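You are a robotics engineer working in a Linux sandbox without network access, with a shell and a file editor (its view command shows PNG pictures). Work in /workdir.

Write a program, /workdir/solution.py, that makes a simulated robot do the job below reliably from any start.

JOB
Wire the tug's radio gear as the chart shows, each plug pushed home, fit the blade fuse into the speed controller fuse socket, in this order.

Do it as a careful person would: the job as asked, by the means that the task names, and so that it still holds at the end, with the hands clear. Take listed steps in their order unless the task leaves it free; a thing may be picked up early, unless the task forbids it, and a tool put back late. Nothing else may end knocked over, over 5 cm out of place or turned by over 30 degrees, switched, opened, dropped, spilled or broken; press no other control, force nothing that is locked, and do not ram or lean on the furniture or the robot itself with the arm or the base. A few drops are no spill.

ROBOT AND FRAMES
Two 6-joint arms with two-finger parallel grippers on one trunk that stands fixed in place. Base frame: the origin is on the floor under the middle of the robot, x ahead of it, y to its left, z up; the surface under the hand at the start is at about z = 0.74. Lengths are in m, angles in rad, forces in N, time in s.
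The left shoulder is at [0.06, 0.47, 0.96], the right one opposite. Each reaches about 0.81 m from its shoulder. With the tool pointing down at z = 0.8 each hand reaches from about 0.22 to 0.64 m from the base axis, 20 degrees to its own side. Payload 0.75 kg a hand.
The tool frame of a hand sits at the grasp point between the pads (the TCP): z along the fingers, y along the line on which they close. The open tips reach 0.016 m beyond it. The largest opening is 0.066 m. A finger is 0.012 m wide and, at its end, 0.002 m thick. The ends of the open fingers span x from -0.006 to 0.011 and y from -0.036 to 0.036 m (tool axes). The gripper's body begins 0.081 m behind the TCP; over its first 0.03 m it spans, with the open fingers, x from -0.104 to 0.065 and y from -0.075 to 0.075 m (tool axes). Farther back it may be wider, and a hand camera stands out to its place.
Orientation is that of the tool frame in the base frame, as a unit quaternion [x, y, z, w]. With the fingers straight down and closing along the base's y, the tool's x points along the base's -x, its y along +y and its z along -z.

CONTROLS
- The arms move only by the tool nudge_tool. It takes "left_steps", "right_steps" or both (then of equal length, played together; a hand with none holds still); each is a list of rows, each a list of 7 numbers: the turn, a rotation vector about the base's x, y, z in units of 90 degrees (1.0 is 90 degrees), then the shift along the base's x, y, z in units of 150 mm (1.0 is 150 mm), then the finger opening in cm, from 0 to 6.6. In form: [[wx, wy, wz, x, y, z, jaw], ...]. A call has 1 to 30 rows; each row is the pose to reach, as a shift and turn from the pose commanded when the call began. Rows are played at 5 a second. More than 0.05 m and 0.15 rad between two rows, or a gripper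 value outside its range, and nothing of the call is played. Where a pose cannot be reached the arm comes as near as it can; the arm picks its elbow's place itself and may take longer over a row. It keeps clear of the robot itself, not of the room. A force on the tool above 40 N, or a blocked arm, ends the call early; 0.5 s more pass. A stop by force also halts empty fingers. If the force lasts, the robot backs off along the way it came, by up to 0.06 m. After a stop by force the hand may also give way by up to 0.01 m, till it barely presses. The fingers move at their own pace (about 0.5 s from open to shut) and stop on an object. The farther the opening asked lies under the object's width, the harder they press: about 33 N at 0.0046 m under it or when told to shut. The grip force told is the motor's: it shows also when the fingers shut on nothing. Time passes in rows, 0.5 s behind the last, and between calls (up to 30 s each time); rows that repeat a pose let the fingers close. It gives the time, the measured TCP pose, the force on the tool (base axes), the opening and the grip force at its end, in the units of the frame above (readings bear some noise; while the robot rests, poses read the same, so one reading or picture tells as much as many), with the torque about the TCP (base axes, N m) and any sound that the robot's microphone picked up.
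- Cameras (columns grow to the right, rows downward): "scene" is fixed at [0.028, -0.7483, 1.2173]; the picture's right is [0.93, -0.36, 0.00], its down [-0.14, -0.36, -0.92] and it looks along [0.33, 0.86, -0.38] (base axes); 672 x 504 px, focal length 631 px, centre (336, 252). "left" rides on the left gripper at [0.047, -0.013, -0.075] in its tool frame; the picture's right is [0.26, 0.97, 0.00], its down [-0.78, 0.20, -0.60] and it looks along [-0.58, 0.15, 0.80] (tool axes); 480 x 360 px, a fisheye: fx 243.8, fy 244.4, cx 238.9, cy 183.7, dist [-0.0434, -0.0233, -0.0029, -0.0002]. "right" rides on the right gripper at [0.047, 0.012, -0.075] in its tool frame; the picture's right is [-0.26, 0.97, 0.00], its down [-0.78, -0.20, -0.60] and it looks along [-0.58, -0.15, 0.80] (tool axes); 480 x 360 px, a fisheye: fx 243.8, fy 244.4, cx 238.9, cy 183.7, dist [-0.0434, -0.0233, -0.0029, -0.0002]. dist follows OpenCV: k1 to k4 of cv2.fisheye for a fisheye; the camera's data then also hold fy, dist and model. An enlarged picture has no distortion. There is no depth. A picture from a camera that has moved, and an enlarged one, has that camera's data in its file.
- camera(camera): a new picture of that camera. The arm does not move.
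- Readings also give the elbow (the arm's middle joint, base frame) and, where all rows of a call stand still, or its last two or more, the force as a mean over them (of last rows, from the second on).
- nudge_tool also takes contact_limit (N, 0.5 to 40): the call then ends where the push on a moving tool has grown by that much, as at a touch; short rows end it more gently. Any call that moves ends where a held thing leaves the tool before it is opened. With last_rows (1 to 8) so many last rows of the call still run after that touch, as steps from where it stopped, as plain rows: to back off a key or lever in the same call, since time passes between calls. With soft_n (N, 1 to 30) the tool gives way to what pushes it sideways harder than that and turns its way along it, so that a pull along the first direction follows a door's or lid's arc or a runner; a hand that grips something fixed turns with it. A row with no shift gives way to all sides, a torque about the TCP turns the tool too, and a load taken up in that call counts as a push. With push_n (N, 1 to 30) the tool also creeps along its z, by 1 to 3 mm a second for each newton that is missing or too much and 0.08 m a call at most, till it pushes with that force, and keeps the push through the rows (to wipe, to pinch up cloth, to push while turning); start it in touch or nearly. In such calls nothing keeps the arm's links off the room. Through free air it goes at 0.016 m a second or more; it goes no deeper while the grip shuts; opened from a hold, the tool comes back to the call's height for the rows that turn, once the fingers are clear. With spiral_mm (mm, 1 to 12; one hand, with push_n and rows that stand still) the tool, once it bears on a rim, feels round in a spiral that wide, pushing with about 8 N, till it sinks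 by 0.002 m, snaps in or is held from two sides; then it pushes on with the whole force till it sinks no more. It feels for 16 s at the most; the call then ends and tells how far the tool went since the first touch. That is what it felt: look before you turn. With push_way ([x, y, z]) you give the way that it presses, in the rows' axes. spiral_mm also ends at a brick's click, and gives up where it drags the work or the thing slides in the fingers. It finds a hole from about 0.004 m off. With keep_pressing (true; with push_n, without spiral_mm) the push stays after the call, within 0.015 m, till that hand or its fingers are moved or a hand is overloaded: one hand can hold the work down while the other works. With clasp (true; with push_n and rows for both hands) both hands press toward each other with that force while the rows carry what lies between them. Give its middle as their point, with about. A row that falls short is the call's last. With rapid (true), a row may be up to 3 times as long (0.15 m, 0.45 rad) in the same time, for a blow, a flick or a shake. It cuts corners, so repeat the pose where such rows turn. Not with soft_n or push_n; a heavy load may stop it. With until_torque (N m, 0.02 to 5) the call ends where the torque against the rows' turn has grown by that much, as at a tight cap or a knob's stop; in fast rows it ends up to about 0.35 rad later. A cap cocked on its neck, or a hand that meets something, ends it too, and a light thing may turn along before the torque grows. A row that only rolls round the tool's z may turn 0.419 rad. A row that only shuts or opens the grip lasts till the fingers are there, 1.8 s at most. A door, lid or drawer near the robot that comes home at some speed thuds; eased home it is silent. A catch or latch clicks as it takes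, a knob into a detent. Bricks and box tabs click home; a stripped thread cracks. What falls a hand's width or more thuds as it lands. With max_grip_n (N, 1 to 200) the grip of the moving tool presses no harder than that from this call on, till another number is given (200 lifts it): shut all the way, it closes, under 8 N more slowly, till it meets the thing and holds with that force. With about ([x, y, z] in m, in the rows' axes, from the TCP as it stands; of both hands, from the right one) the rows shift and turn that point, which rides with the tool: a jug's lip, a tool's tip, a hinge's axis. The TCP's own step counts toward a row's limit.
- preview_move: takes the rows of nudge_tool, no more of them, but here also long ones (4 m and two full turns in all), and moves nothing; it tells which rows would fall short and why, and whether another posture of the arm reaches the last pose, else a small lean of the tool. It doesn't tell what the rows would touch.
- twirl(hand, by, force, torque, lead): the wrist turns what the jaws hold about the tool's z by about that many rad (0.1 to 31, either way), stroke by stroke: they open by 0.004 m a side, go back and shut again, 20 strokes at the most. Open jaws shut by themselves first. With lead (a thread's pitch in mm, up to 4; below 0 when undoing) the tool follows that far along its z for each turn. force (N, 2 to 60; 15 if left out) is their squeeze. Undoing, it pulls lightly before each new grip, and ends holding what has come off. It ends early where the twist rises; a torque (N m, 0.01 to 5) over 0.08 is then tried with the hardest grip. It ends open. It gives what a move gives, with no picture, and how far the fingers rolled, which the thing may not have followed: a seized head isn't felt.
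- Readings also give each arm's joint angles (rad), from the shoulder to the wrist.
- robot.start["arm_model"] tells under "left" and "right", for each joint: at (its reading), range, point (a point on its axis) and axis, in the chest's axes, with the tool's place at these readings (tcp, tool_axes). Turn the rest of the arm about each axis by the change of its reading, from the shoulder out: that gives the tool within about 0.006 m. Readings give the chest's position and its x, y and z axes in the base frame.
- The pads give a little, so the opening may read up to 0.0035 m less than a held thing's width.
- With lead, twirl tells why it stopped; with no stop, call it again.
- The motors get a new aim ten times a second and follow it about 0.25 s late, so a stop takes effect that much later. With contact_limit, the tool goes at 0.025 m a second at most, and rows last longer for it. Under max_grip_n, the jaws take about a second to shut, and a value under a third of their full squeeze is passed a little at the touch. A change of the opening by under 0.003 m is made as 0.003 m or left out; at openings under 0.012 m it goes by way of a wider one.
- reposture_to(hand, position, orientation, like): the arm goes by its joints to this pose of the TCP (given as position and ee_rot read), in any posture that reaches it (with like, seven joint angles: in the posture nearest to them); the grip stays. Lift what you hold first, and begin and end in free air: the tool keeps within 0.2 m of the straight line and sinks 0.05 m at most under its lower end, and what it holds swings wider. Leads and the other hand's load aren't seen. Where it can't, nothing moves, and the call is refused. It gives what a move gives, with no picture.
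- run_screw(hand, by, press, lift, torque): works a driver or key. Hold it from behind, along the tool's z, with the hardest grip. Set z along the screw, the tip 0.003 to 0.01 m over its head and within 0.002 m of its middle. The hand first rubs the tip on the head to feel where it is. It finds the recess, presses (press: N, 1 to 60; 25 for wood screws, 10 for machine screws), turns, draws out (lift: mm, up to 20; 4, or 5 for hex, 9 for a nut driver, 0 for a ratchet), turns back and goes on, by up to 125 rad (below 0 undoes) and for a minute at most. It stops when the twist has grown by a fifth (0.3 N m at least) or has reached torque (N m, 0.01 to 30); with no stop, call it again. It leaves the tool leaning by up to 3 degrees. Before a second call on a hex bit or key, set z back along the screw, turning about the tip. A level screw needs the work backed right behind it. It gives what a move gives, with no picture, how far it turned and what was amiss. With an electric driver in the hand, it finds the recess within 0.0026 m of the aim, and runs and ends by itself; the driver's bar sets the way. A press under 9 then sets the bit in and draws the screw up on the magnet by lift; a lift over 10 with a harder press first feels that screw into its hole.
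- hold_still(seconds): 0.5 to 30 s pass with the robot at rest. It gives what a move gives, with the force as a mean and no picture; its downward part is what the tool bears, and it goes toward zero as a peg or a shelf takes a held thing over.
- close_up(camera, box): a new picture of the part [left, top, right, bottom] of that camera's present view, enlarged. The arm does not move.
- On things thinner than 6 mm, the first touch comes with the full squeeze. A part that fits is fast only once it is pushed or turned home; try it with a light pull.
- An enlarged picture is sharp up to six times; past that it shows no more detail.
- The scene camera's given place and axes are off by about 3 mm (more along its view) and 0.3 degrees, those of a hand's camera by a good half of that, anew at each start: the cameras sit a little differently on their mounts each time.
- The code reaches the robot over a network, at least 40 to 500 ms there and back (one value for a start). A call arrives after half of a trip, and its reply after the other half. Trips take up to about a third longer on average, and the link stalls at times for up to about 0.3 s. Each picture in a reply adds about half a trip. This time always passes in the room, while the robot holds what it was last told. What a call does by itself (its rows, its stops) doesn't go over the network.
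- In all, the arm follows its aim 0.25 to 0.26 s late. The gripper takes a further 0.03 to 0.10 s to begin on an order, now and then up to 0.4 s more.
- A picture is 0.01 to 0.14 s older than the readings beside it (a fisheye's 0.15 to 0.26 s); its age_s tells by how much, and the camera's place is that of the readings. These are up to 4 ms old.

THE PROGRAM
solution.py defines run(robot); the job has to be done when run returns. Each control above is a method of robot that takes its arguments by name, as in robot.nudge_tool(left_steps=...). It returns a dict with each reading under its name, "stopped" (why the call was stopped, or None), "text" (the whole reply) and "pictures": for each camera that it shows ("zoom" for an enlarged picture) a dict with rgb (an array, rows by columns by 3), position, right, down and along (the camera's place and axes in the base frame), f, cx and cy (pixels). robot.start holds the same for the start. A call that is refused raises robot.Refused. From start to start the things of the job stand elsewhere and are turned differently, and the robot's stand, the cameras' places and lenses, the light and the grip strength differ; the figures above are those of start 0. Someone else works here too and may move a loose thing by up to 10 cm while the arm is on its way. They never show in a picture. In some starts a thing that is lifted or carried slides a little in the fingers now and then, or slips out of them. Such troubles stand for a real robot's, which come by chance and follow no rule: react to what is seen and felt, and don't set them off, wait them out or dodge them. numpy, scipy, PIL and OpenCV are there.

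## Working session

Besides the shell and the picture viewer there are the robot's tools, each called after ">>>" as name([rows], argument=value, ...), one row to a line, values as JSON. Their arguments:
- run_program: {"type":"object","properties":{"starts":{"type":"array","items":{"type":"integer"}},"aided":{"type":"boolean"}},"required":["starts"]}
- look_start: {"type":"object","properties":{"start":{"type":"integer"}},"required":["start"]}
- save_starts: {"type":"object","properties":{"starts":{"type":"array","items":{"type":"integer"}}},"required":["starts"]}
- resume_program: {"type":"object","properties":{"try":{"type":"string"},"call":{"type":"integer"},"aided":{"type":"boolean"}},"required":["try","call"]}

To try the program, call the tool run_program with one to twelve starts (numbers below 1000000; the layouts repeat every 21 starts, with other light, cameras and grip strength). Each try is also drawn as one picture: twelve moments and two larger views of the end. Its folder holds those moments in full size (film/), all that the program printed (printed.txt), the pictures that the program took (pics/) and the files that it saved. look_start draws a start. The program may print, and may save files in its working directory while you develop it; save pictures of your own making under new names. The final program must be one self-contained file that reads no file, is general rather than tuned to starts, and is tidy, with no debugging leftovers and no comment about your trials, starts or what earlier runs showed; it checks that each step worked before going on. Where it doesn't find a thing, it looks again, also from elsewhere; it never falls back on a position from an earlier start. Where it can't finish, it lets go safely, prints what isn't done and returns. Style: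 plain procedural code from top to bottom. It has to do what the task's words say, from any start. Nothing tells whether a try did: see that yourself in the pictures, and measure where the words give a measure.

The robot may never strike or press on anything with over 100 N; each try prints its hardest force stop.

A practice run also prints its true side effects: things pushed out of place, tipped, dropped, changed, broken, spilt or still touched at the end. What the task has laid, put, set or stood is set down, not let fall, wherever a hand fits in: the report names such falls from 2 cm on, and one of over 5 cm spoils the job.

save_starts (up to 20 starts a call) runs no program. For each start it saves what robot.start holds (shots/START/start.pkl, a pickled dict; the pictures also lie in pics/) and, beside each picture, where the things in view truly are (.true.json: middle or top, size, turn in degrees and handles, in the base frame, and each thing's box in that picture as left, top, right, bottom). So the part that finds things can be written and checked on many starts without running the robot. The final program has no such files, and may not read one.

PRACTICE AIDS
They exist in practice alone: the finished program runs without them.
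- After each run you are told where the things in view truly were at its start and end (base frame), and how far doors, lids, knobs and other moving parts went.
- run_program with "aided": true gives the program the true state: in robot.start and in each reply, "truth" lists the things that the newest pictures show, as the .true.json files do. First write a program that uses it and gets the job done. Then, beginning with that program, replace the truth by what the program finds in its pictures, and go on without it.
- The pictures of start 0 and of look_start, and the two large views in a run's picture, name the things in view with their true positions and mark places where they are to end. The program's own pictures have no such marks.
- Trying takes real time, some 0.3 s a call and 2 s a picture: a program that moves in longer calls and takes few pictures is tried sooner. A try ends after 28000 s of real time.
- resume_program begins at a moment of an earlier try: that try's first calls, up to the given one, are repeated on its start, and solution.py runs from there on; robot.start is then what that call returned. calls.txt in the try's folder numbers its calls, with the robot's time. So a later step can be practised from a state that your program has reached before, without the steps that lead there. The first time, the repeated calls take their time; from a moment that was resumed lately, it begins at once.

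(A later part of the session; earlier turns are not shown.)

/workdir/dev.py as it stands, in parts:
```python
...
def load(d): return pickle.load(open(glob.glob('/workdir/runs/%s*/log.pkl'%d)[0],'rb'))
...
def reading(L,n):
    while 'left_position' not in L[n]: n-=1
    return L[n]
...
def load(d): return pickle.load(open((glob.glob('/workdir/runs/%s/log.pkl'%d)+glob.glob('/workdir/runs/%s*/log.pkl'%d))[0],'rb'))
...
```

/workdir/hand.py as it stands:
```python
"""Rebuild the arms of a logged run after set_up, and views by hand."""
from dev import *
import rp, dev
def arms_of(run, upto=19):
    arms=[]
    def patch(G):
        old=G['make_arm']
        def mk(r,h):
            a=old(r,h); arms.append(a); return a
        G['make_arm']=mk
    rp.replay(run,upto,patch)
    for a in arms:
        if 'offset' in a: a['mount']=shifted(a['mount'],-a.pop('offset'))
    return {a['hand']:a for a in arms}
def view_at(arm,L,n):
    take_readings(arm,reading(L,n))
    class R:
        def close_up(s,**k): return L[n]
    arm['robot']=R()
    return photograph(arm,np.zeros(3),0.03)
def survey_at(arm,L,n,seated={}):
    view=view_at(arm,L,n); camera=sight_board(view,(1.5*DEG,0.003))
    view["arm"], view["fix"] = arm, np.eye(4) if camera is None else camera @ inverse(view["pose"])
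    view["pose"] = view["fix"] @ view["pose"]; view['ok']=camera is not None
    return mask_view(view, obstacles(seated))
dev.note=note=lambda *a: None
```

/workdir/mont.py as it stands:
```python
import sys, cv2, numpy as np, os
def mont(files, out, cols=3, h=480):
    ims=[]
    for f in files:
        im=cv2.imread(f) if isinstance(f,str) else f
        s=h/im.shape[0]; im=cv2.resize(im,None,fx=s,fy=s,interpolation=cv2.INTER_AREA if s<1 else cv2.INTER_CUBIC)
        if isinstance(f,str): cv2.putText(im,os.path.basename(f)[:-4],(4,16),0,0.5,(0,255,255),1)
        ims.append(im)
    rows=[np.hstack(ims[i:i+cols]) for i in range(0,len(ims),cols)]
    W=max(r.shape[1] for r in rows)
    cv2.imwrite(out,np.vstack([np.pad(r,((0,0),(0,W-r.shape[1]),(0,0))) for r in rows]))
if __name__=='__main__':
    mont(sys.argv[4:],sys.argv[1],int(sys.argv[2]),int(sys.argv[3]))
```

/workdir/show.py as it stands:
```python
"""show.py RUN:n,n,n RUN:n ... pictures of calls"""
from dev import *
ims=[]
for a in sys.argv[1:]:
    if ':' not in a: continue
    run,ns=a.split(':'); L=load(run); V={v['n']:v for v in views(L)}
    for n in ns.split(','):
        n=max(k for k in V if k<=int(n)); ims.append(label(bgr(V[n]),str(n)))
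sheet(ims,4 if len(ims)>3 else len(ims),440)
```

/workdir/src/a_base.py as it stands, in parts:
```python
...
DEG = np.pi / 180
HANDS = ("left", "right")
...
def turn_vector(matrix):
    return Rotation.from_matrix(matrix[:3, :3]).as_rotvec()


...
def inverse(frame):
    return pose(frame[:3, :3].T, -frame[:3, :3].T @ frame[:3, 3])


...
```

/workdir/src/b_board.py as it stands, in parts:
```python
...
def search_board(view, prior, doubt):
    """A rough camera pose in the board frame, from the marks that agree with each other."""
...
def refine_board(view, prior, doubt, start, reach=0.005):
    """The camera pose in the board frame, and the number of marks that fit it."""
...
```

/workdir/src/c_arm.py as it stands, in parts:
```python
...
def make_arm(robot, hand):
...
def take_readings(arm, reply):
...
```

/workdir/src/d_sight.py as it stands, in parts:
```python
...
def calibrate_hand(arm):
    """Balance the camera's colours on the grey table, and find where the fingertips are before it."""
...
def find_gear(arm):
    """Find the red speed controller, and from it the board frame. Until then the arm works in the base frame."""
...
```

```bash
cd /workdir && cat > t25.py <<'E'
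from dev import *
import dev
dev.note=lambda *a: None
import os
for run in sorted(os.listdir('runs')):
    if run[:3] not in ('026','027','028','029','030') or not os.path.exists('runs/%s/log.pkl'%run): continue
    L=load(run)
    if len(L)<15: continue
    class R:
        start=L[0]
        def close_up(s,**k): return L[s.n]
    r=R()
    for hand in HANDS:
        ns=[e['n'] for e in L[1:30] if e.get('kw',{}).get('camera')==hand][:2]
        arm=make_arm(r,hand)
        take_readings(arm,reading(L,ns[0])); r.n=ns[0]; calibrate_hand(arm)
        take_readings(arm,reading(L,ns[1])); r.n=ns[1]
        out=[]
        def sb(view,doubt,prior=None):
            rough=search_board(view,prior,doubt)
            if rough is None: out.append('none'); return None
            cam,n=refine_board(view,prior,doubt,rough); out.append((np.round((cam-prior)[:3,3]*1000).tolist(),np.round(turn_vector(cam@inverse(prior))/DEG,1).tolist(),int(n)))
            return cam if n>=5 else None
        dev.sight_board=sb
        find_gear(arm); print(run,hand,np.round(arm['frame'][:3,3]*1000),out)
E
./py t25.py
```

```text
Traceback (most recent call last):
  File "/workdir/t25.py", line 16, in <module>
    take_readings(arm,reading(L,ns[0])); r.n=ns[0]; calibrate_hand(arm)
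                                ~~^^^
IndexError: list index out of range
```

```bash
cd /workdir && sed -i 's/^        arm=make_arm(r,hand)/        if len(ns)<2: continue\n        arm=make_arm(r,hand)/; s/(.026.,.027.,.028.,.029.,.030.)/("024","025","027","029","030")/' t25.py && ./py t25.py; ls runs | tail -30
```

```text
027_start0 left [-523.   -3. -741.] [([5.0, 10.0, -0.0], [-1.6, 0.5, -0.6], 22)]
027_start0 right [-517.    4. -740.] [([4.0, -11.0, -2.0], [-1.2, -1.3, 2.1], 22)]
027_start12 left [-520.    3. -745.] [([13.0, -6.0, -5.0], [0.8, 0.2, -0.3], 21)]
027_start12 right [-510.    2. -737.] [([7.0, -1.0, -1.0], [-3.8, -2.6, 3.2], 20)]
027_start2 left [-517.   -3. -740.] [([-3.0, 7.0, -2.0], [2.1, -1.6, -3.4], 21)]
027_start2 right [-525.    4. -741.] [([-3.0, -20.0, 3.0], [4.8, 2.2, -2.7], 22)]
029_start1 left [-519.  -96. -743.] [([25.0, -6.0, -0.0], [-2.2, 1.8, 3.0], 25)]
029_start1 right [-519. -100. -741.] [([6.0, -32.0, -1.0], [0.4, 0.5, -0.4], 16)]
029_start13 left [-521.    3. -743.] [([15.0, -10.0, -0.0], [-1.5, 1.7, 1.9], 21)]
029_start13 right [-519.   -4. -744.] [([6.0, 5.0, 0.0], [2.4, 2.6, -3.5], 19)]
029_start17 left [-524.   86. -736.] [([-37.0, 34.0, -2.0], [-0.7, -4.5, -3.1], 13)]
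029_start17 right [-521.   99. -743.] [([11.0, -2.0, -2.0], [0.3, 0.5, 0.1], 25)]
029_start18 left [-509.   10. -741.] [([12.0, -24.0, -2.0], [3.2, 0.0, 0.5], 21)]
029_start18 right [-518.    6. -736.] [([-22.0, -22.0, 2.0], [1.5, -1.6, -0.3], 21)]
029_start3 left [-513.    1. -738.] [([-10.0, -1.0, -2.0], [2.3, -2.0, -2.2], 21)]
029_start3 right [-519.   -2. -742.] [([14.0, -1.0, -1.0], [0.1, 1.0, -0.3], 19)]
029_start4 left [-521.    8. -747.] [([21.0, -12.0, -3.0], [-2.6, 2.7, 3.9], 20)]
029_start4 right [-513.   -7. -741.] [([24.0, 11.0, 0.0], [-1.0, 1.4, -0.1], 19)]
029_start5 left [-525.  -49. -746.] [([23.0, -4.0, -3.0], [-2.7, 1.7, 2.7], 22)]
029_start5 right [-507.  -54. -736.] [([30.0, 3.0, 0.0], [-5.2, -1.7, 3.4], 16)]
029_start8 left [-516.  107. -743.] [([-2.0, -14.0, -0.0], [-1.6, 1.6, 3.7], 16)]
029_start8 right [-515.   97. -742.] [([24.0, -1.0, -4.0], [-4.2, -0.4, 4.3], 24)]
030_start17 left [-511.   22. -725.] [([-20.0, -45.0, 11.0], [7.1, -1.4, 4.9], 7)]
030_start17 right [-520.   99. -743.] [([10.0, -2.0, -2.0], [0.3, 0.5, 0.2], 25)]
030_start19 left [-516.   59. -746.] [([30.0, -12.0, -3.0], [0.7, 2.1, 0.3], 19)]
030_start19 right [-514.   49. -739.] [([-5.0, 4.0, 0.0], [-0.0, -0.5, -1.2], 22)]
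030_start20 left [-515.   -2. -739.] [([-16.0, -4.0, -2.0], [-0.1, -1.9, 0.6], 21)]
030_start20 right [-519.    7. -737.] [([-6.0, -25.0, 3.0], [1.4, -0.4, 0.9], 22)]
030_start3 left [-513.    1. -739.] [([-10.0, -0.0, -2.0], [2.2, -2.1, -2.2], 21)]
030_start3 right [-518.   -2. -742.] [([13.0, 0.0, -1.0], [0.0, 1.0, -0.3], 19)]
030_start4 left [-521.    8. -747.] [([23.0, -10.0, -3.0], [-2.6, 2.7, 3.8], 20)]
030_start4 right [-513.   -7. -742.] [([24.0, 11.0, -0.0], [-1.0, 1.4, -0.1], 19)]
030_start6 left [-523.  -12. -735.] [([-20.0, 22.0, 2.0], [-2.1, -1.8, -1.7], 23)]
030_start6 right [-510.    2. -735.] [([14.0, -6.0, 1.0], [-4.7, -2.8, 5.0], 21)]
030_start7 left [-519.   45. -737.] [([-17.0, 12.0, 2.0], [-1.9, -1.2, -0.1], 21)]
030_start7 right [-520.   48. -744.] [([17.0, -2.0, -3.0], [0.1, 0.7, 0.7], 22)]
030_start9 left [-511.  109. -741.] [([-2.0, -17.0, 1.0], [-0.5, 0.9, 3.3], 15)]
030_start9 right [-514.  103. -736.] [([-11.0, -6.0, 1.0], [-1.1, -1.9, 1.6], 25)]
020_start20
021_start0
022_start0
022_start2
023_start0
023_start5
023_start8
024_start0
025_start0
026_start0
027_start0
027_start12
027_start2
028_start0
029_start1
029_start13
029_start17
029_start18
029_start3
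029_start4
029_start5
029_start8
030_start17
030_start19
030_start20
030_start3
030_start4
030_start6
030_start7
030_start9
```

```bash
cd /workdir && cat surv.py; grep -n "SURVEY" runs/030_start3/notes.txt | cut -c1-330 | head -14; ./py surv.py 030_start3 0 640 2>&1 | tail -3
```

```text
"""surv.py RUN first last: the surveys of a run, seen from above (both hands side by side)"""
from hand import *
run=sys.argv[1]; first,last=int(sys.argv[2]),int(sys.argv[3]); size=int(sys.argv[4]) if len(sys.argv)>4 else 640
L=load(run); A=arms_of(run); ims=[]
def wide(n): return n<len(L) and L[n]['name']=='close_up' and L[n]['kw']['box'][2]-L[n]['kw']['box'][0]>150
g=np.stack(np.meshgrid(np.arange(0.08,-0.35,-MM),np.arange(0.42,-0.42,-MM),[0.003],indexing='ij'),-1)[:,:,0]
for n in range(first,min(last,len(L))):
    if wide(n) and wide(n+1) and L[n]['kw']['camera']=='left' and L[n+1]['kw']['camera']=='right':
        vs=[survey_at(A[h],L,n+k) for k,h in enumerate(HANDS)]; im=[];ok=[]
        for v in vs:
            sp=pixels(v,place(inverse(v['pose']),g)); im.append(sample(bgr(v),sp)); ok.append((sample(mask_view(v)['open'],sp)*in_picture(v,sp))>0.5)
        left=ok[0]&((g[...,1]>0)|~ok[1])
        ims.append(label(np.where(left[...,None],im[0],im[1]),str(n)))
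sheet(ims,3 if size<700 else 2,size)
14:[18] SURVEY {'yellow'} [('yellow', [-244.0, 102.0], 104), ('green', [-175.0, 64.0], 98), ('red', [-131.0, 167.0], 90), ('red', [-128.0, -97.0], -89), ('green', [-172.0, -290.0], -84), ('yellow', [-128.0, -240.0], -78), ('blue', [-89.0, 23.0], 99), ('blue', [-47.0, -268.0], -80), ('orange', [-32.0, 77.0], 90)]
32:[39] SURVEY {'yellow'} [('yellow', [-244.0, 102.0], 105), ('red', [-131.0, 167.0], 90), ('green', [-175.0, 64.0], 98), ('red', [-128.0, -97.0], -89), ('yellow', [-128.0, -240.0], -78), ('green', [-171.0, -290.0], -84), ('blue', [-88.0, 23.0], 99), ('blue', [-47.0, -268.0], -80), ('orange', [17.0, 341.0], -91)]
83:[89] SURVEY {'yellow'} [('yellow', [-244.0, 102.0], 105), ('green', [-176.0, 64.0], 91), ('green', [-172.0, -290.0], -84), ('yellow', [-128.0, -240.0], -78), ('red', [-162.0, -2.0], -104), ('blue', [-88.0, 23.0], 99), ('blue', [-47.0, -268.0], -81), ('orange', [17.0, 341.0], -91)]
138:[143] SURVEY {'yellow'} [('yellow', [-244.0, 102.0], 105), ('green', [-176.0, 64.0], 91), ('yellow', [-128.0, -240.0], -78), ('green', [-172.0, -290.0], -84), ('blue', [-88.0, 23.0], 99), ('blue', [-47.0, -268.0], -80), ('orange', [17.0, 341.0], -91)]
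197:[199] SURVEY {'yellow'} [('yellow', [-244.0, 102.0], 105), ('green', [-178.0, 64.0], 91), ('green', [-173.0, -290.0], -84), ('yellow', [-128.0, -240.0], -78), ('blue', [-93.0, 48.0], 25), ('orange', [17.0, 341.0], -90)]
255:[253] SURVEY {'yellow'} [('yellow', [-244.0, 102.0], 105), ('green', [-178.0, 64.0], 91), ('green', [-173.0, -290.0], -84), ('yellow', [-128.0, -240.0], -78), ('orange', [16.0, 340.0], -90)]
313:[310] SURVEY set() [('yellow', [-245.0, 102.0], 105), ('green', [-182.0, 37.0], 99), ('yellow', [-129.0, -240.0], -78), ('orange', [17.0, 341.0], -90)]
375:[369] SURVEY set() [('yellow', [-261.0, 134.0], 100), ('green', [-181.0, 37.0], 99), ('orange', [17.0, 341.0], -90)]
431:[423] SURVEY set() [('yellow', [-219.0, 6.0], 133), ('orange', [17.0, 341.0], -90)]
470:[467] SURVEY {'yellow'} [('yellow', [-208.0, 71.0], 172), ('orange', [17.0, 341.0], -90)]
554:[555] SURVEY set() [('yellow', [-16.0, 244.0], 3), ('red', [-260.0, 48.0], -149), ('orange', [15.0, 341.0], -91)]
569:[576] SURVEY set() [('red', [-261.0, 48.0], -150), ('yellow', [-67.0, -414.0], -61), ('orange', [16.0, 341.0], -90)]
623:[627] SURVEY set() [('yellow', [-37.0, 48.0], -117), ('orange', [16.0, 340.0], -90)]
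631:[637] SURVEY set() [('orange', [17.0, 341.0], -91)]
```

View /workdir/tmp/a.png

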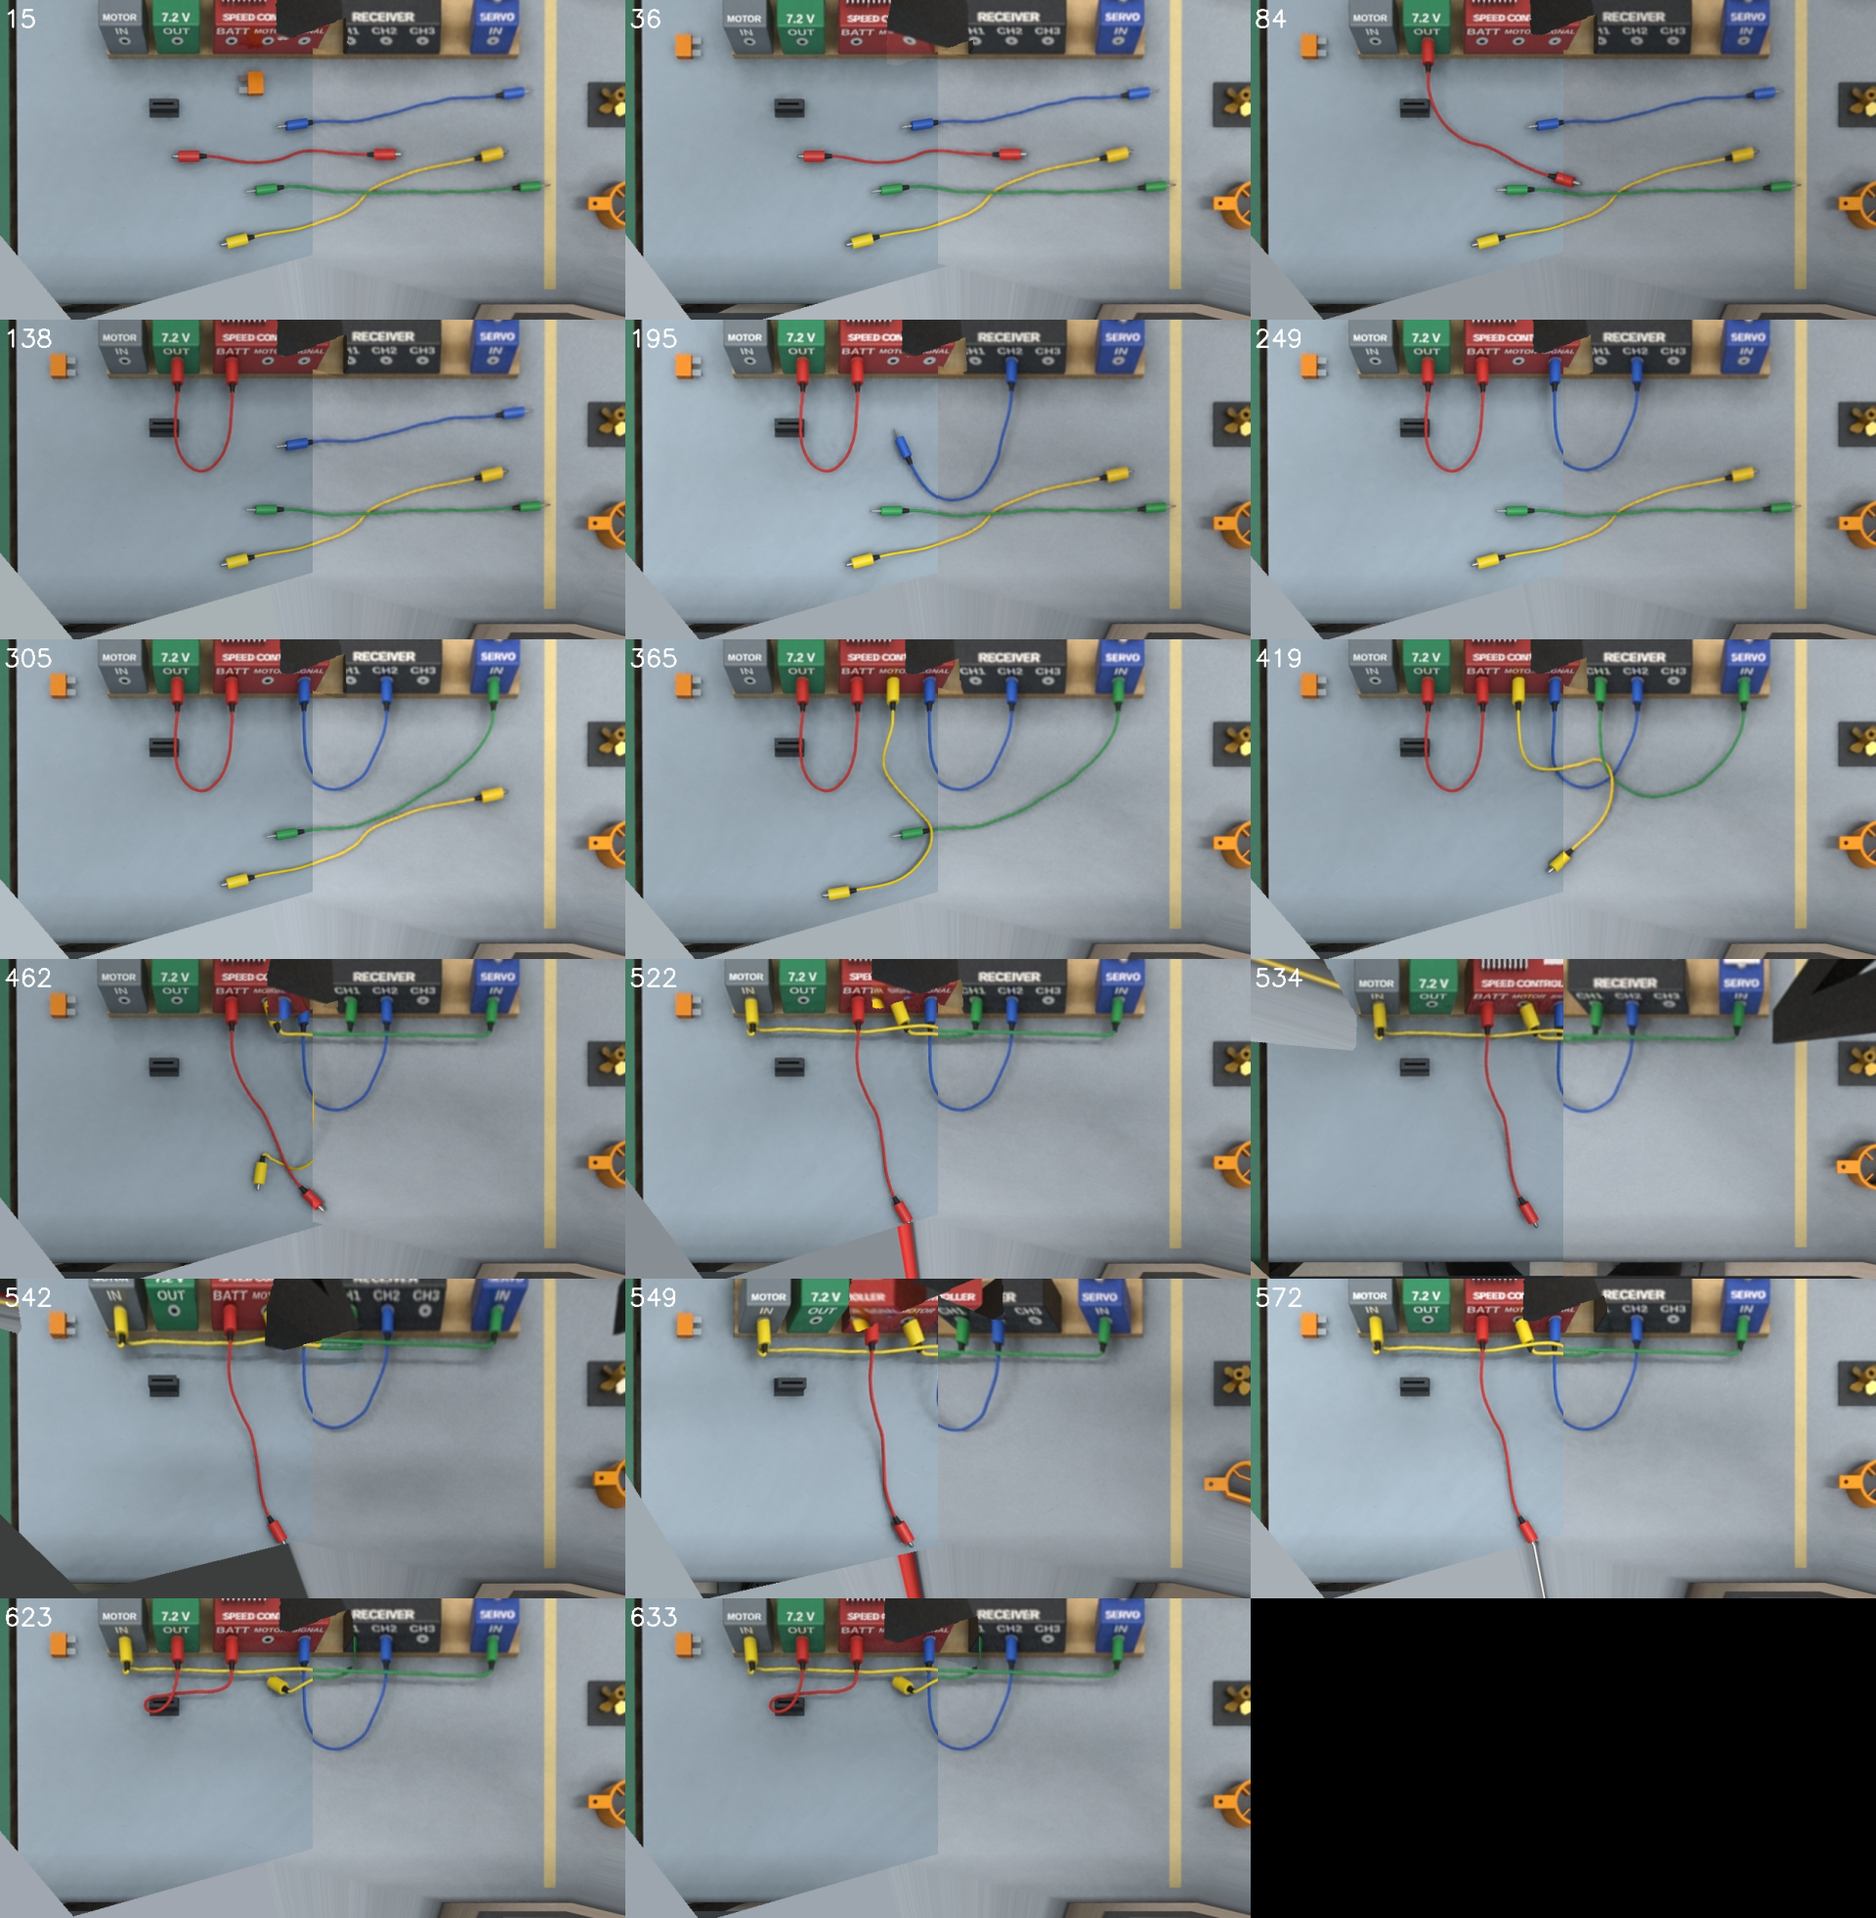

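```bash
cd /workdir && ./py show.py 030_start3:368,369,371,373,421,422,423,426
```

```text
(no output)
```

View /workdir/tmp/a.png

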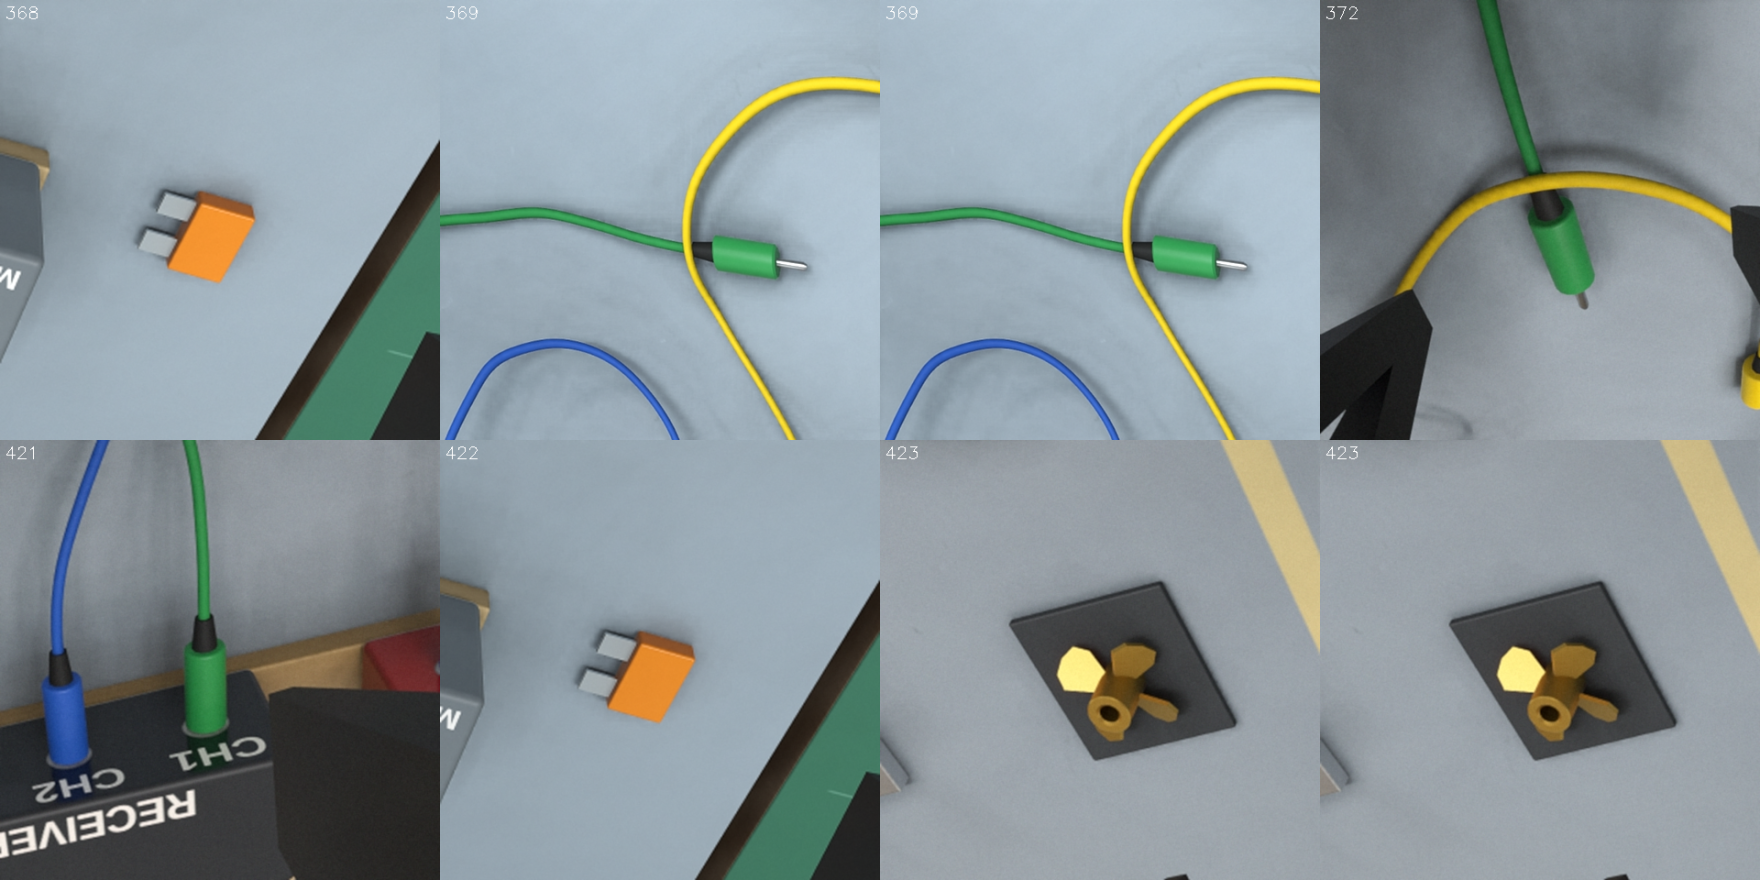

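```bash
cd /workdir && cat pushes.py | head -40; python3 pushes.py 030 | awk '$0 ~ /False/ || $0 ~ /orange/ || NR==1'; sed -n '/^\[534\]/,/^\[605\]/p' runs/030_start20/notes.txt | grep -v land | cut -c1-170
```

```text
import re,sys,glob
import numpy as np
for d in sorted(sum((glob.glob('/workdir/runs/%s*'%p) for p in sys.argv[1:]),[])):
    T=open(d+'/notes.txt').read().split('\n'); hand=None; te=None
    for i,l in enumerate(T):
        if ' MOVE ' in l: hand=l.split()[2]
        if 'truth-est' in l: te=l
        if ' ENTER ' in l:
            j=i+1; P=[]; stop=''
            while j<len(T) and 'RESULT' not in T[j]:
                if '  push ' in T[j]: P.append(T[j])
                if 'stopped' in T[j]: stop='STOP'
                j+=1
            if j>=len(T) or not P: continue
            f=[float(p.split()[2]) for p in P]; sw=sum(float(p.split()[3])!=0 for p in P)
            nums=lambda s: np.array(re.findall(r'-?\d+\.?\d*',s),float)
            after=T[j+1] if 'truth-est' in T[j+1] else ''
            g=lambda s: (re.findall(r'\[[^\]]*\]',s)[1] if s else '')
            print(d[-11:].replace('start',''),l.split()[0],hand[0],' '.join(l.split()[2:]).replace('roll','r').replace('pitch','p'),'|',T[j].split()[-1][0],'n',len(P),'F',max(f),'sw',sw,stop,'|',re.sub(' +',' ',g(te or '')),re.sub(' +',' ',g(after)),' '.join(after.split()[-4:]) if after else '')
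030_17 [80] r blue SIGNAL r 8.0 p 12.5 | T n 24 F 17.0 sw 3  | [-1.9 0.2 1.6] [-2.8 -0.1 1.4] tilt 89 est 89.4
030_19 [576] r orange fuse r -127.3 p 36.5 | T n 14 F 12.0 sw 0  | [ 1.6 1.2 -3. ] [ 1.5 1.3 -1.8] tilt 1 est 1.8
030_20 [565] l orange fuse r -127.3 p 44.2 | F n 38 F 16.0 sw 17  | [ 0.3 -0.5 -0.8] [ 0.4 -0.8 0. ] tilt 1 est 0.9
030_20 [617] l orange fuse r -127.3 p 46.2 | F n 37 F 16.5 sw 17  | [ 0.9 -0.6 -1.2] [ 0.9 -1.1 -1.7] tilt 1 est 0.8
030_20 [672] l orange fuse r -127.3 p 46.2 | F n 37 F 16.5 sw 17  | [ 0.4 -0.8 -1.2] [ 0.4 -1. -1.3] tilt 1 est 1.2
030_20 [756] l orange fuse r -127.3 p 44.0 | F n 30 F 16.5 sw 9 STOP | [ 0.7 -0.7 -0.7] [ 0.8 -0.8 -0.7] tilt 2 est 1.5
030_20 [808] l orange fuse r -127.3 p 44.9 | T n 17 F 11.0 sw 0  | [ 0.7 -0. -0.7] [ 0.4 -0.7 -1. ] tilt 1 est 0.9
/030_4 [630] l orange fuse r -127.3 p 42.7 | T n 15 F 11.5 sw 0  | [ 0.4 -0.3 -0.5] [ 1.5 0.5 -0.1] tilt 2 est 1.7
/030_6 [534] l orange fuse r -127.3 p 37.1 | T n 24 F 16.5 sw 6  | [-0.4 -0.1 0.3] [-0.3 -0.8 0.2] tilt 3 est 1.2
/030_7 [557] l orange fuse r -127.3 p 37.1 | T n 13 F 9.5 sw 0  | [-0.2 -0.7 0.2] [-1. -1. 0.3] tilt 3 est 2.5
/030_9 [644] r orange fuse r -127.3 p 42.1 | T n 15 F 10.2 sw 0  | [0.7 0.3 0.4] [ 0.3 0.8 -0.6] tilt 0 est 0.8
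[534] fuses [([-205.0, -130.0, 2.0], np.float64(1.0), 0.2)]
[534] SURVEY set() [('orange', [-205.0, -130.0], -90)]
[534] MOVE left orange [-0.2046 -0.1299] fuse -11.3 
[537] calib left True
[537]     [-0.3723  0.9541 -0.2828] [-0.5158 -0.0053 -0.7375]
[540] again [4.5 1.5 6.1] [-4.2  1.   0.6] 0.0082 0.9634
[540] grip 0.5497 pitch 42 inset 10.0 open 0.041 width 0.029 lean 0.0
[542] again [ 0.8  0.8 -1.4] [-0.2561 -0.8785  0.3358] 0.0069 0.9268
[546] down [-3.1  0.9 -0.9]
[547] shut 0.0278
[552]   held [-0.1  2.   0.1] [-5.4  0.1 -1.5] 0.9756
[553]   socket [ 0.4 -2.1  0.3] 0.9265
[553]     truth-est [ 0.7 -0.6 -0. ] at [ 42.  36. 112.] tilt 2 est 2.0
[559]   held [-0.0126  0.1286 -0.0133] [-0.202   0.015   0.0932] 0.9512
[560]   socket [-0.1979 -0.2945 -0.1066] 0.6029
[560]     truth-est [ 0.3 -0.5 -0.8] at [39. 35. 93.] tilt 1 est 0.2
[565] ENTER orange fuse roll -127.3 pitch 44.2
[567]   push 0 0.0 [-14.2  -0.8   0.2] [-12.  16.   3.]
[568]   push 1.2 0.0 [-12.1  -0.2  -0.3] [ 3. -3.  4.]
[569]   push 0.75 0.0 [-11.8  -0.4  -0.5] [-12.  14.   5.]
[570]   push 2.0 0.0 [-9.6 -0.9  0.5] [ 6. -6.  6.]
[571]   push 1.5 0.0 [-9.4 -1.   0.3] [-6.  6.  7.]
[572]   push 2.8 0.0 [-9.  -0.9 -0.1] [ 0. -1.  8.]
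[573]   push 4.0 0.0 [-6.6 -0.8  0.2] [-4.  5.  9.]
[574]   push 3.5 0.0 [-5.7 -0.9  0.4] [-12.  13.  10.]
[575]   push 3.5 0.0 [-5.4 -0.8  0.4] [-13.  14.  11.]
[576]   push 4.8 0.0 [-5.2 -0.6 -0.3] [-13.  15.  14.]
[577]   push 6.0 0.0 [-5.1 -1.  -0.1] [ 13. -15.   5.]
[578]   push 7.2 0.0 [-4.8 -0.8 -0. ] [-6. 11. 14.]
[579]   push 8.5 0.0 [-3.5 -0.8  0.2] [-5.  6. 16.]
[580]   push 8.5 0.0 [-3.4 -0.8  0.1] [-4.  4. 18.]
[581]   push 9.8 0.0 [-3.3 -0.8 -0. ] [  3. -10.  20.]
[582]   push 11.0 0.0 [-3.3 -0.9  0.1] [-0. -3. 21.]
[583]   push 12.2 0.0 [-3.2 -0.9  0.1] [ 2. -8. 24.]
[584]   push 13.5 0.0 [-3.2 -0.9  0.1] [  3. -10.  25.]
[585]   push 14.8 0.0 [-3.1 -1.   0.1] [  5. -11.  28.]
[586]   push 16.0 0.0 [-3.1 -1.   0.2] [-1. -3. 29.]
[587]   push 16.0 -0.7 [-3.1 -1.   0.2] [-4.  3. 29.]
[588]   push 16.0 -1.4 [-3.1 -1.   0.2] [-4.  2. 28.]
[589]   push 16.0 -2.1 [-3.2 -1.   0.2] [-10.  10.  27.]
[590]   push 16.0 -2.8 [-3.2 -0.9  0.2] [-13.  13.  28.]
[591]   push 16.0 -1.0 [-3.2 -0.9  0.2] [-4.  4. 28.]
[592]   push 16.0 1.0 [-3.2 -0.9  0.2] [ 4. -5. 27.]
[593]   push 16.0 1.5 [-3.3 -1.   0.4] [ 13. -17.  26.]
[594]   push 16.0 2.0 [-3.3 -1.   0.4] [ 14. -17.  26.]
[595]   push 16.0 2.5 [-3.6 -1.4  0.6] [ 15. -14.   7.]
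[596]   push 16.0 3.0 [-3.3 -1.2  0.6] [ 13. -11.  23.]
[597]   push 16.0 2.2 [-3.3 -1.2  0.6] [ 5. -2. 23.]
[598]   push 16.0 1.5 [-3.3 -1.2  0.6] [ 2.  0. 23.]
[599]   push 16.0 0.8 [-3.3 -1.2  0.5] [-2.  5. 24.]
[600]   push 16.0 0.0 [-3.3 -1.2  0.4] [-2.  5. 24.]
[601]   push 16.0 -0.8 [-3.2 -1.   0.4] [-9. 12. 26.]
[602]   push 16.0 -1.5 [-3.2 -1.   0.3] [-4.  3. 26.]
[603]   push 16.0 -2.2 [-3.1 -1.   0.3] [-8.  7. 28.]
[604]   push 16.0 -3.0 [-3.1 -1.   0.3] [-10.  10.  26.]
[605] RESULT orange fuse False
```

```bash
cd /workdir && cat xlog.py | sed -n '/def probe/,$p' | head -40; sed -n '/^\[605\] RES/,/^\[869\]/p' runs/030_start20/notes.txt | grep -v "land\|16.[05] -\?[0-9]\.[1-9]\|16.[05] -\?[1-9]\.0" | cut -c1-130 | sed -n '1,8p;/^\[756\] ENTER/,$p'
```

```text
def probe(arm, view, kind, grip):
    truth = LOG[-1].get('truth')
    if not truth: return
    name = 'blade fuse' if kind == 'orange' else kind + ' plug'
    yo = round(-arm['frame'][1, 3] / 0.05) * 0.05
    P = true_tool(arm) @ inverse(grip)
    c = place(P, X * (0.006 if kind == 'orange' else (LEADS[kind]['pin'] - 0.01) / 2)) + [0.515, yo, 0.74]
    t = min([t for t in truth if t['name'] == name], key=lambda t: np.linalg.norm(c - t['centre']), default=None)
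    if t: note('    truth-est', np.round((t['centre'] - c) / MM, 1), 'at', np.round((np.array(t['centre']) - [0.515, yo, 0.74]) / MM, 1), 'tilt', t.get('tilt'), 'est', round(90 + np.arcsin(P[2, 0]) / DEG, 1))
np.set_printoptions(precision=4, suppress=True, linewidth=200)
main = run
def run(robot):
    t = time.time()
    try:
        main(Rec(robot))
    except Exception:
        NOTES.append(traceback.format_exc()); print(traceback.format_exc()[-400:])
    NOTES.append('real %.0f s' % (time.time() - t))
    open('notes.txt', 'w').write('\n'.join(NOTES) + '\n')
    pickle.dump(LOG, open('log.pkl', 'wb'))
[605] RESULT orange fuse False
[605]     truth-est [ 0.4 -0.8  0. ] at [40. 35. 78.] tilt 1 est 0.9
[608]   held [-0.   1.9  0.1] [ 0.0172 -0.0246  0.0142] 0.939
[609]   socket [-0.1274  0.0285 -0.5721] 0.8676
[609]     truth-est [ 0.5 -0.5 -0.8] at [ 41.  35. 106.] tilt 2 est 1.7
[611]   held [-0.0115  0.1606 -0.0042] [-0.0697 -0.0071  0.0204] 0.9024
[612]   socket [ 0.2826 -0.3403 -0.0238] 0.75
[612]     truth-est [ 0.9 -0.6 -1.2] at [41. 35. 92.] tilt 1 est 0.1
[756] ENTER orange fuse roll -127.3 pitch 44.0
[758]   push 0 0.0 [-11.7   0.2   0.2] [-12.  14.   4.]
[759]   push 1.2 0.0 [-10.5   0.3   0.1] [ 5. -8.  4.]
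[760]   push 1.2 0.0 [-10.3   0.4   0.2] [ 0. -1.  5.]
[761]   push 2.5 0.0 [-9.7  0.6  0.3] [-7. 12.  5.]
[762]   push 2.5 0.0 [-9.4  0.5  0.2] [-3.  3.  7.]
[763]   push 3.8 0.0 [-8.8  0.3  0.1] [ 2. -4. 10.]
[764]   push 3.8 0.0 [-6.8  0.5  0.2] [ 6. -9.  8.]
[765]   push 3.2 0.0 [-6.5  0.5  0.2] [ 2. -4.  8.]
[766]   push 4.5 0.0 [-6.2  0.4  0.1] [ 5. -7. 11.]
[767]   push 5.8 0.0 [-6.   0.4  0.2] [ 2. -3. 11.]
[768]   push 7.0 0.0 [-5.3  0.3 -0.1] [  7. -13.  13.]
[769]   push 7.0 0.0 [-5.2  0.4 -0.1] [  7. -11.  13.]
[770]   push 8.2 0.0 [-5.   0.3 -0. ] [ 4. -6. 15.]
[771]   push 9.5 0.0 [-5.   0.3 -0. ] [-1.  1. 17.]
[772]   push 10.8 0.0 [-4.8  0.4 -0. ] [ 3. -5. 18.]
[773]   push 12.0 0.0 [-4.5  0.5  0.5] [ 6. -8. 19.]
[774]   push 13.2 0.0 [-2.   0.5  0.4] [  9. -12.  20.]
[775]   push 12.8 0.0 [-1.9  0.5  0.4] [  9. -11.  22.]
[776]   push 14.0 0.0 [-1.9  0.5  0.4] [  9. -10.  23.]
[777]   push 15.2 0.0 [-1.8  0.5  0.4] [  8. -10.  23.]
[778]   push 16.5 0.0 [-1.8  0.5  0.4] [ 10. -13.  24.]
[787]    <787> stopped in row 2 (left hand): the force on the tool passed its limit at 40 N (the readings are from after the stop)
[788] RESULT orange fuse False
[788]     truth-est [ 0.8 -0.8 -0.7] at [40. 35. 76.] tilt 2 est 1.5
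[795]   held [-0.2709  0.6525  0.018 ] [ 0.0093 -0.0204 -0.0598] 0.9634
[796]   socket [-0.1877 -0.1207  0.0597] 0.8971
[796]     truth-est [-0.  -0.4 -0.1] at [ 41.  35. 109.] tilt 1 est 0.7
[802]   held [-0.0159  0.3107 -0.0082] [-0.2     0.0111  0.0516] 0.939
[803]   socket [-0.0068 -0.0304 -0.0331] 0.7794
[803]     truth-est [ 0.7 -0.  -0.7] at [40. 34. 93.] tilt 0 est 0.2
[808] ENTER orange fuse roll -127.3 pitch 44.9
[810]   push 0 0.0 [-12.3   1.1   0.4] [-1. -2.  4.]
[811]   push 1.2 0.0 [-11.6   1.3   0.7] [-8.  9.  6.]
[812]   push 1.2 0.0 [-11.6   1.3   0.6] [-7.  6.  5.]
[813]   push 2.5 0.0 [-11.6   1.3   0.7] [-6.  4.  8.]
[814]   push 3.8 0.0 [-9.4  1.3  1.4] [-8.  9.  7.]
[815]   push 3.2 0.0 [-6.6  1.3  1.1] [-12.  12.   9.]
[816]   push 2.8 0.0 [-6.2  1.7  1. ] [-16.  15.  12.]
[817]   push 4.0 0.0 [-6.1  1.5  1. ] [  8. -14.   3.]
[818]   push 5.2 0.0 [-5.8  1.6  1.2] [-2.  1. 12.]
[819]   push 6.5 0.0 [-5.   1.5  1.3] [-6.  5. 13.]
[820]   push 6.5 0.0 [-5.   1.5  1.3] [-6.  4. 14.]
[821]   push 7.8 0.0 [-4.5  1.5  1.3] [-6.  3. 14.]
[822]   push 7.8 0.0 [-4.6  1.4  1.2] [-5.  3. 16.]
[823]   push 9.0 0.0 [-2.   1.3  1.2] [-7.  5. 17.]
[824]   push 8.5 0.0 [-2.   1.3  1.1] [-8.  5. 18.]
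[825]   push 9.8 0.0 [-2.   1.3  1.1] [ 3. -9. 17.]
[826]    <826> None ['heard: snap']
[826]   push 11.0 0.0 [-1.8  1.2  1.2] [  4. -11.  21.]
[828] RESULT orange fuse True
[828]     truth-est [ 0.4 -0.7 -1. ] at [40. 35. 76.] tilt 1 est 0.9
[835] inspect fuse 1.5 0.66
[836] inspect MOTOR -0.0 0.84
[837] inspect CH2 0.4 0.99
[838] inspect SIGNAL 0.1 0.99
[839] inspect BATT 0.0 0.66
[840] inspect battery OUT 0.1 0.99
[841] inspect CH1 0.4 0.95
[842] inspect servo IN 0.2 0.99
[843] inspect motor IN 0.1 1.0
[843] fuses []
[843] SURVEY set() [('orange', [40.0, 35.0], -65)]
[843] MOVE left orange [0.04   0.0352] fuse -11.5 0.0015
[846] calib left True
[846]     [-0.3  1.1 -0.2] [-0.5162 -0.0051 -0.7379]
[848] again [-0.5386  0.7999  0.1188] [ 0.0043  0.5629 -0.562 ] 0.0825 0.9512
[848] grip 0.3909 pitch 42 inset 10.0 open 0.041 width 0.029 lean 0.0
[850] again [0.1149 0.594  0.3665] [-0.1488  0.2958 -0.3742] 0.0824 0.878
[853] down [-0.131   0.88   -0.6498]
[854] shut 0.0278
[867] inspect fuse 0.6 0.82
```

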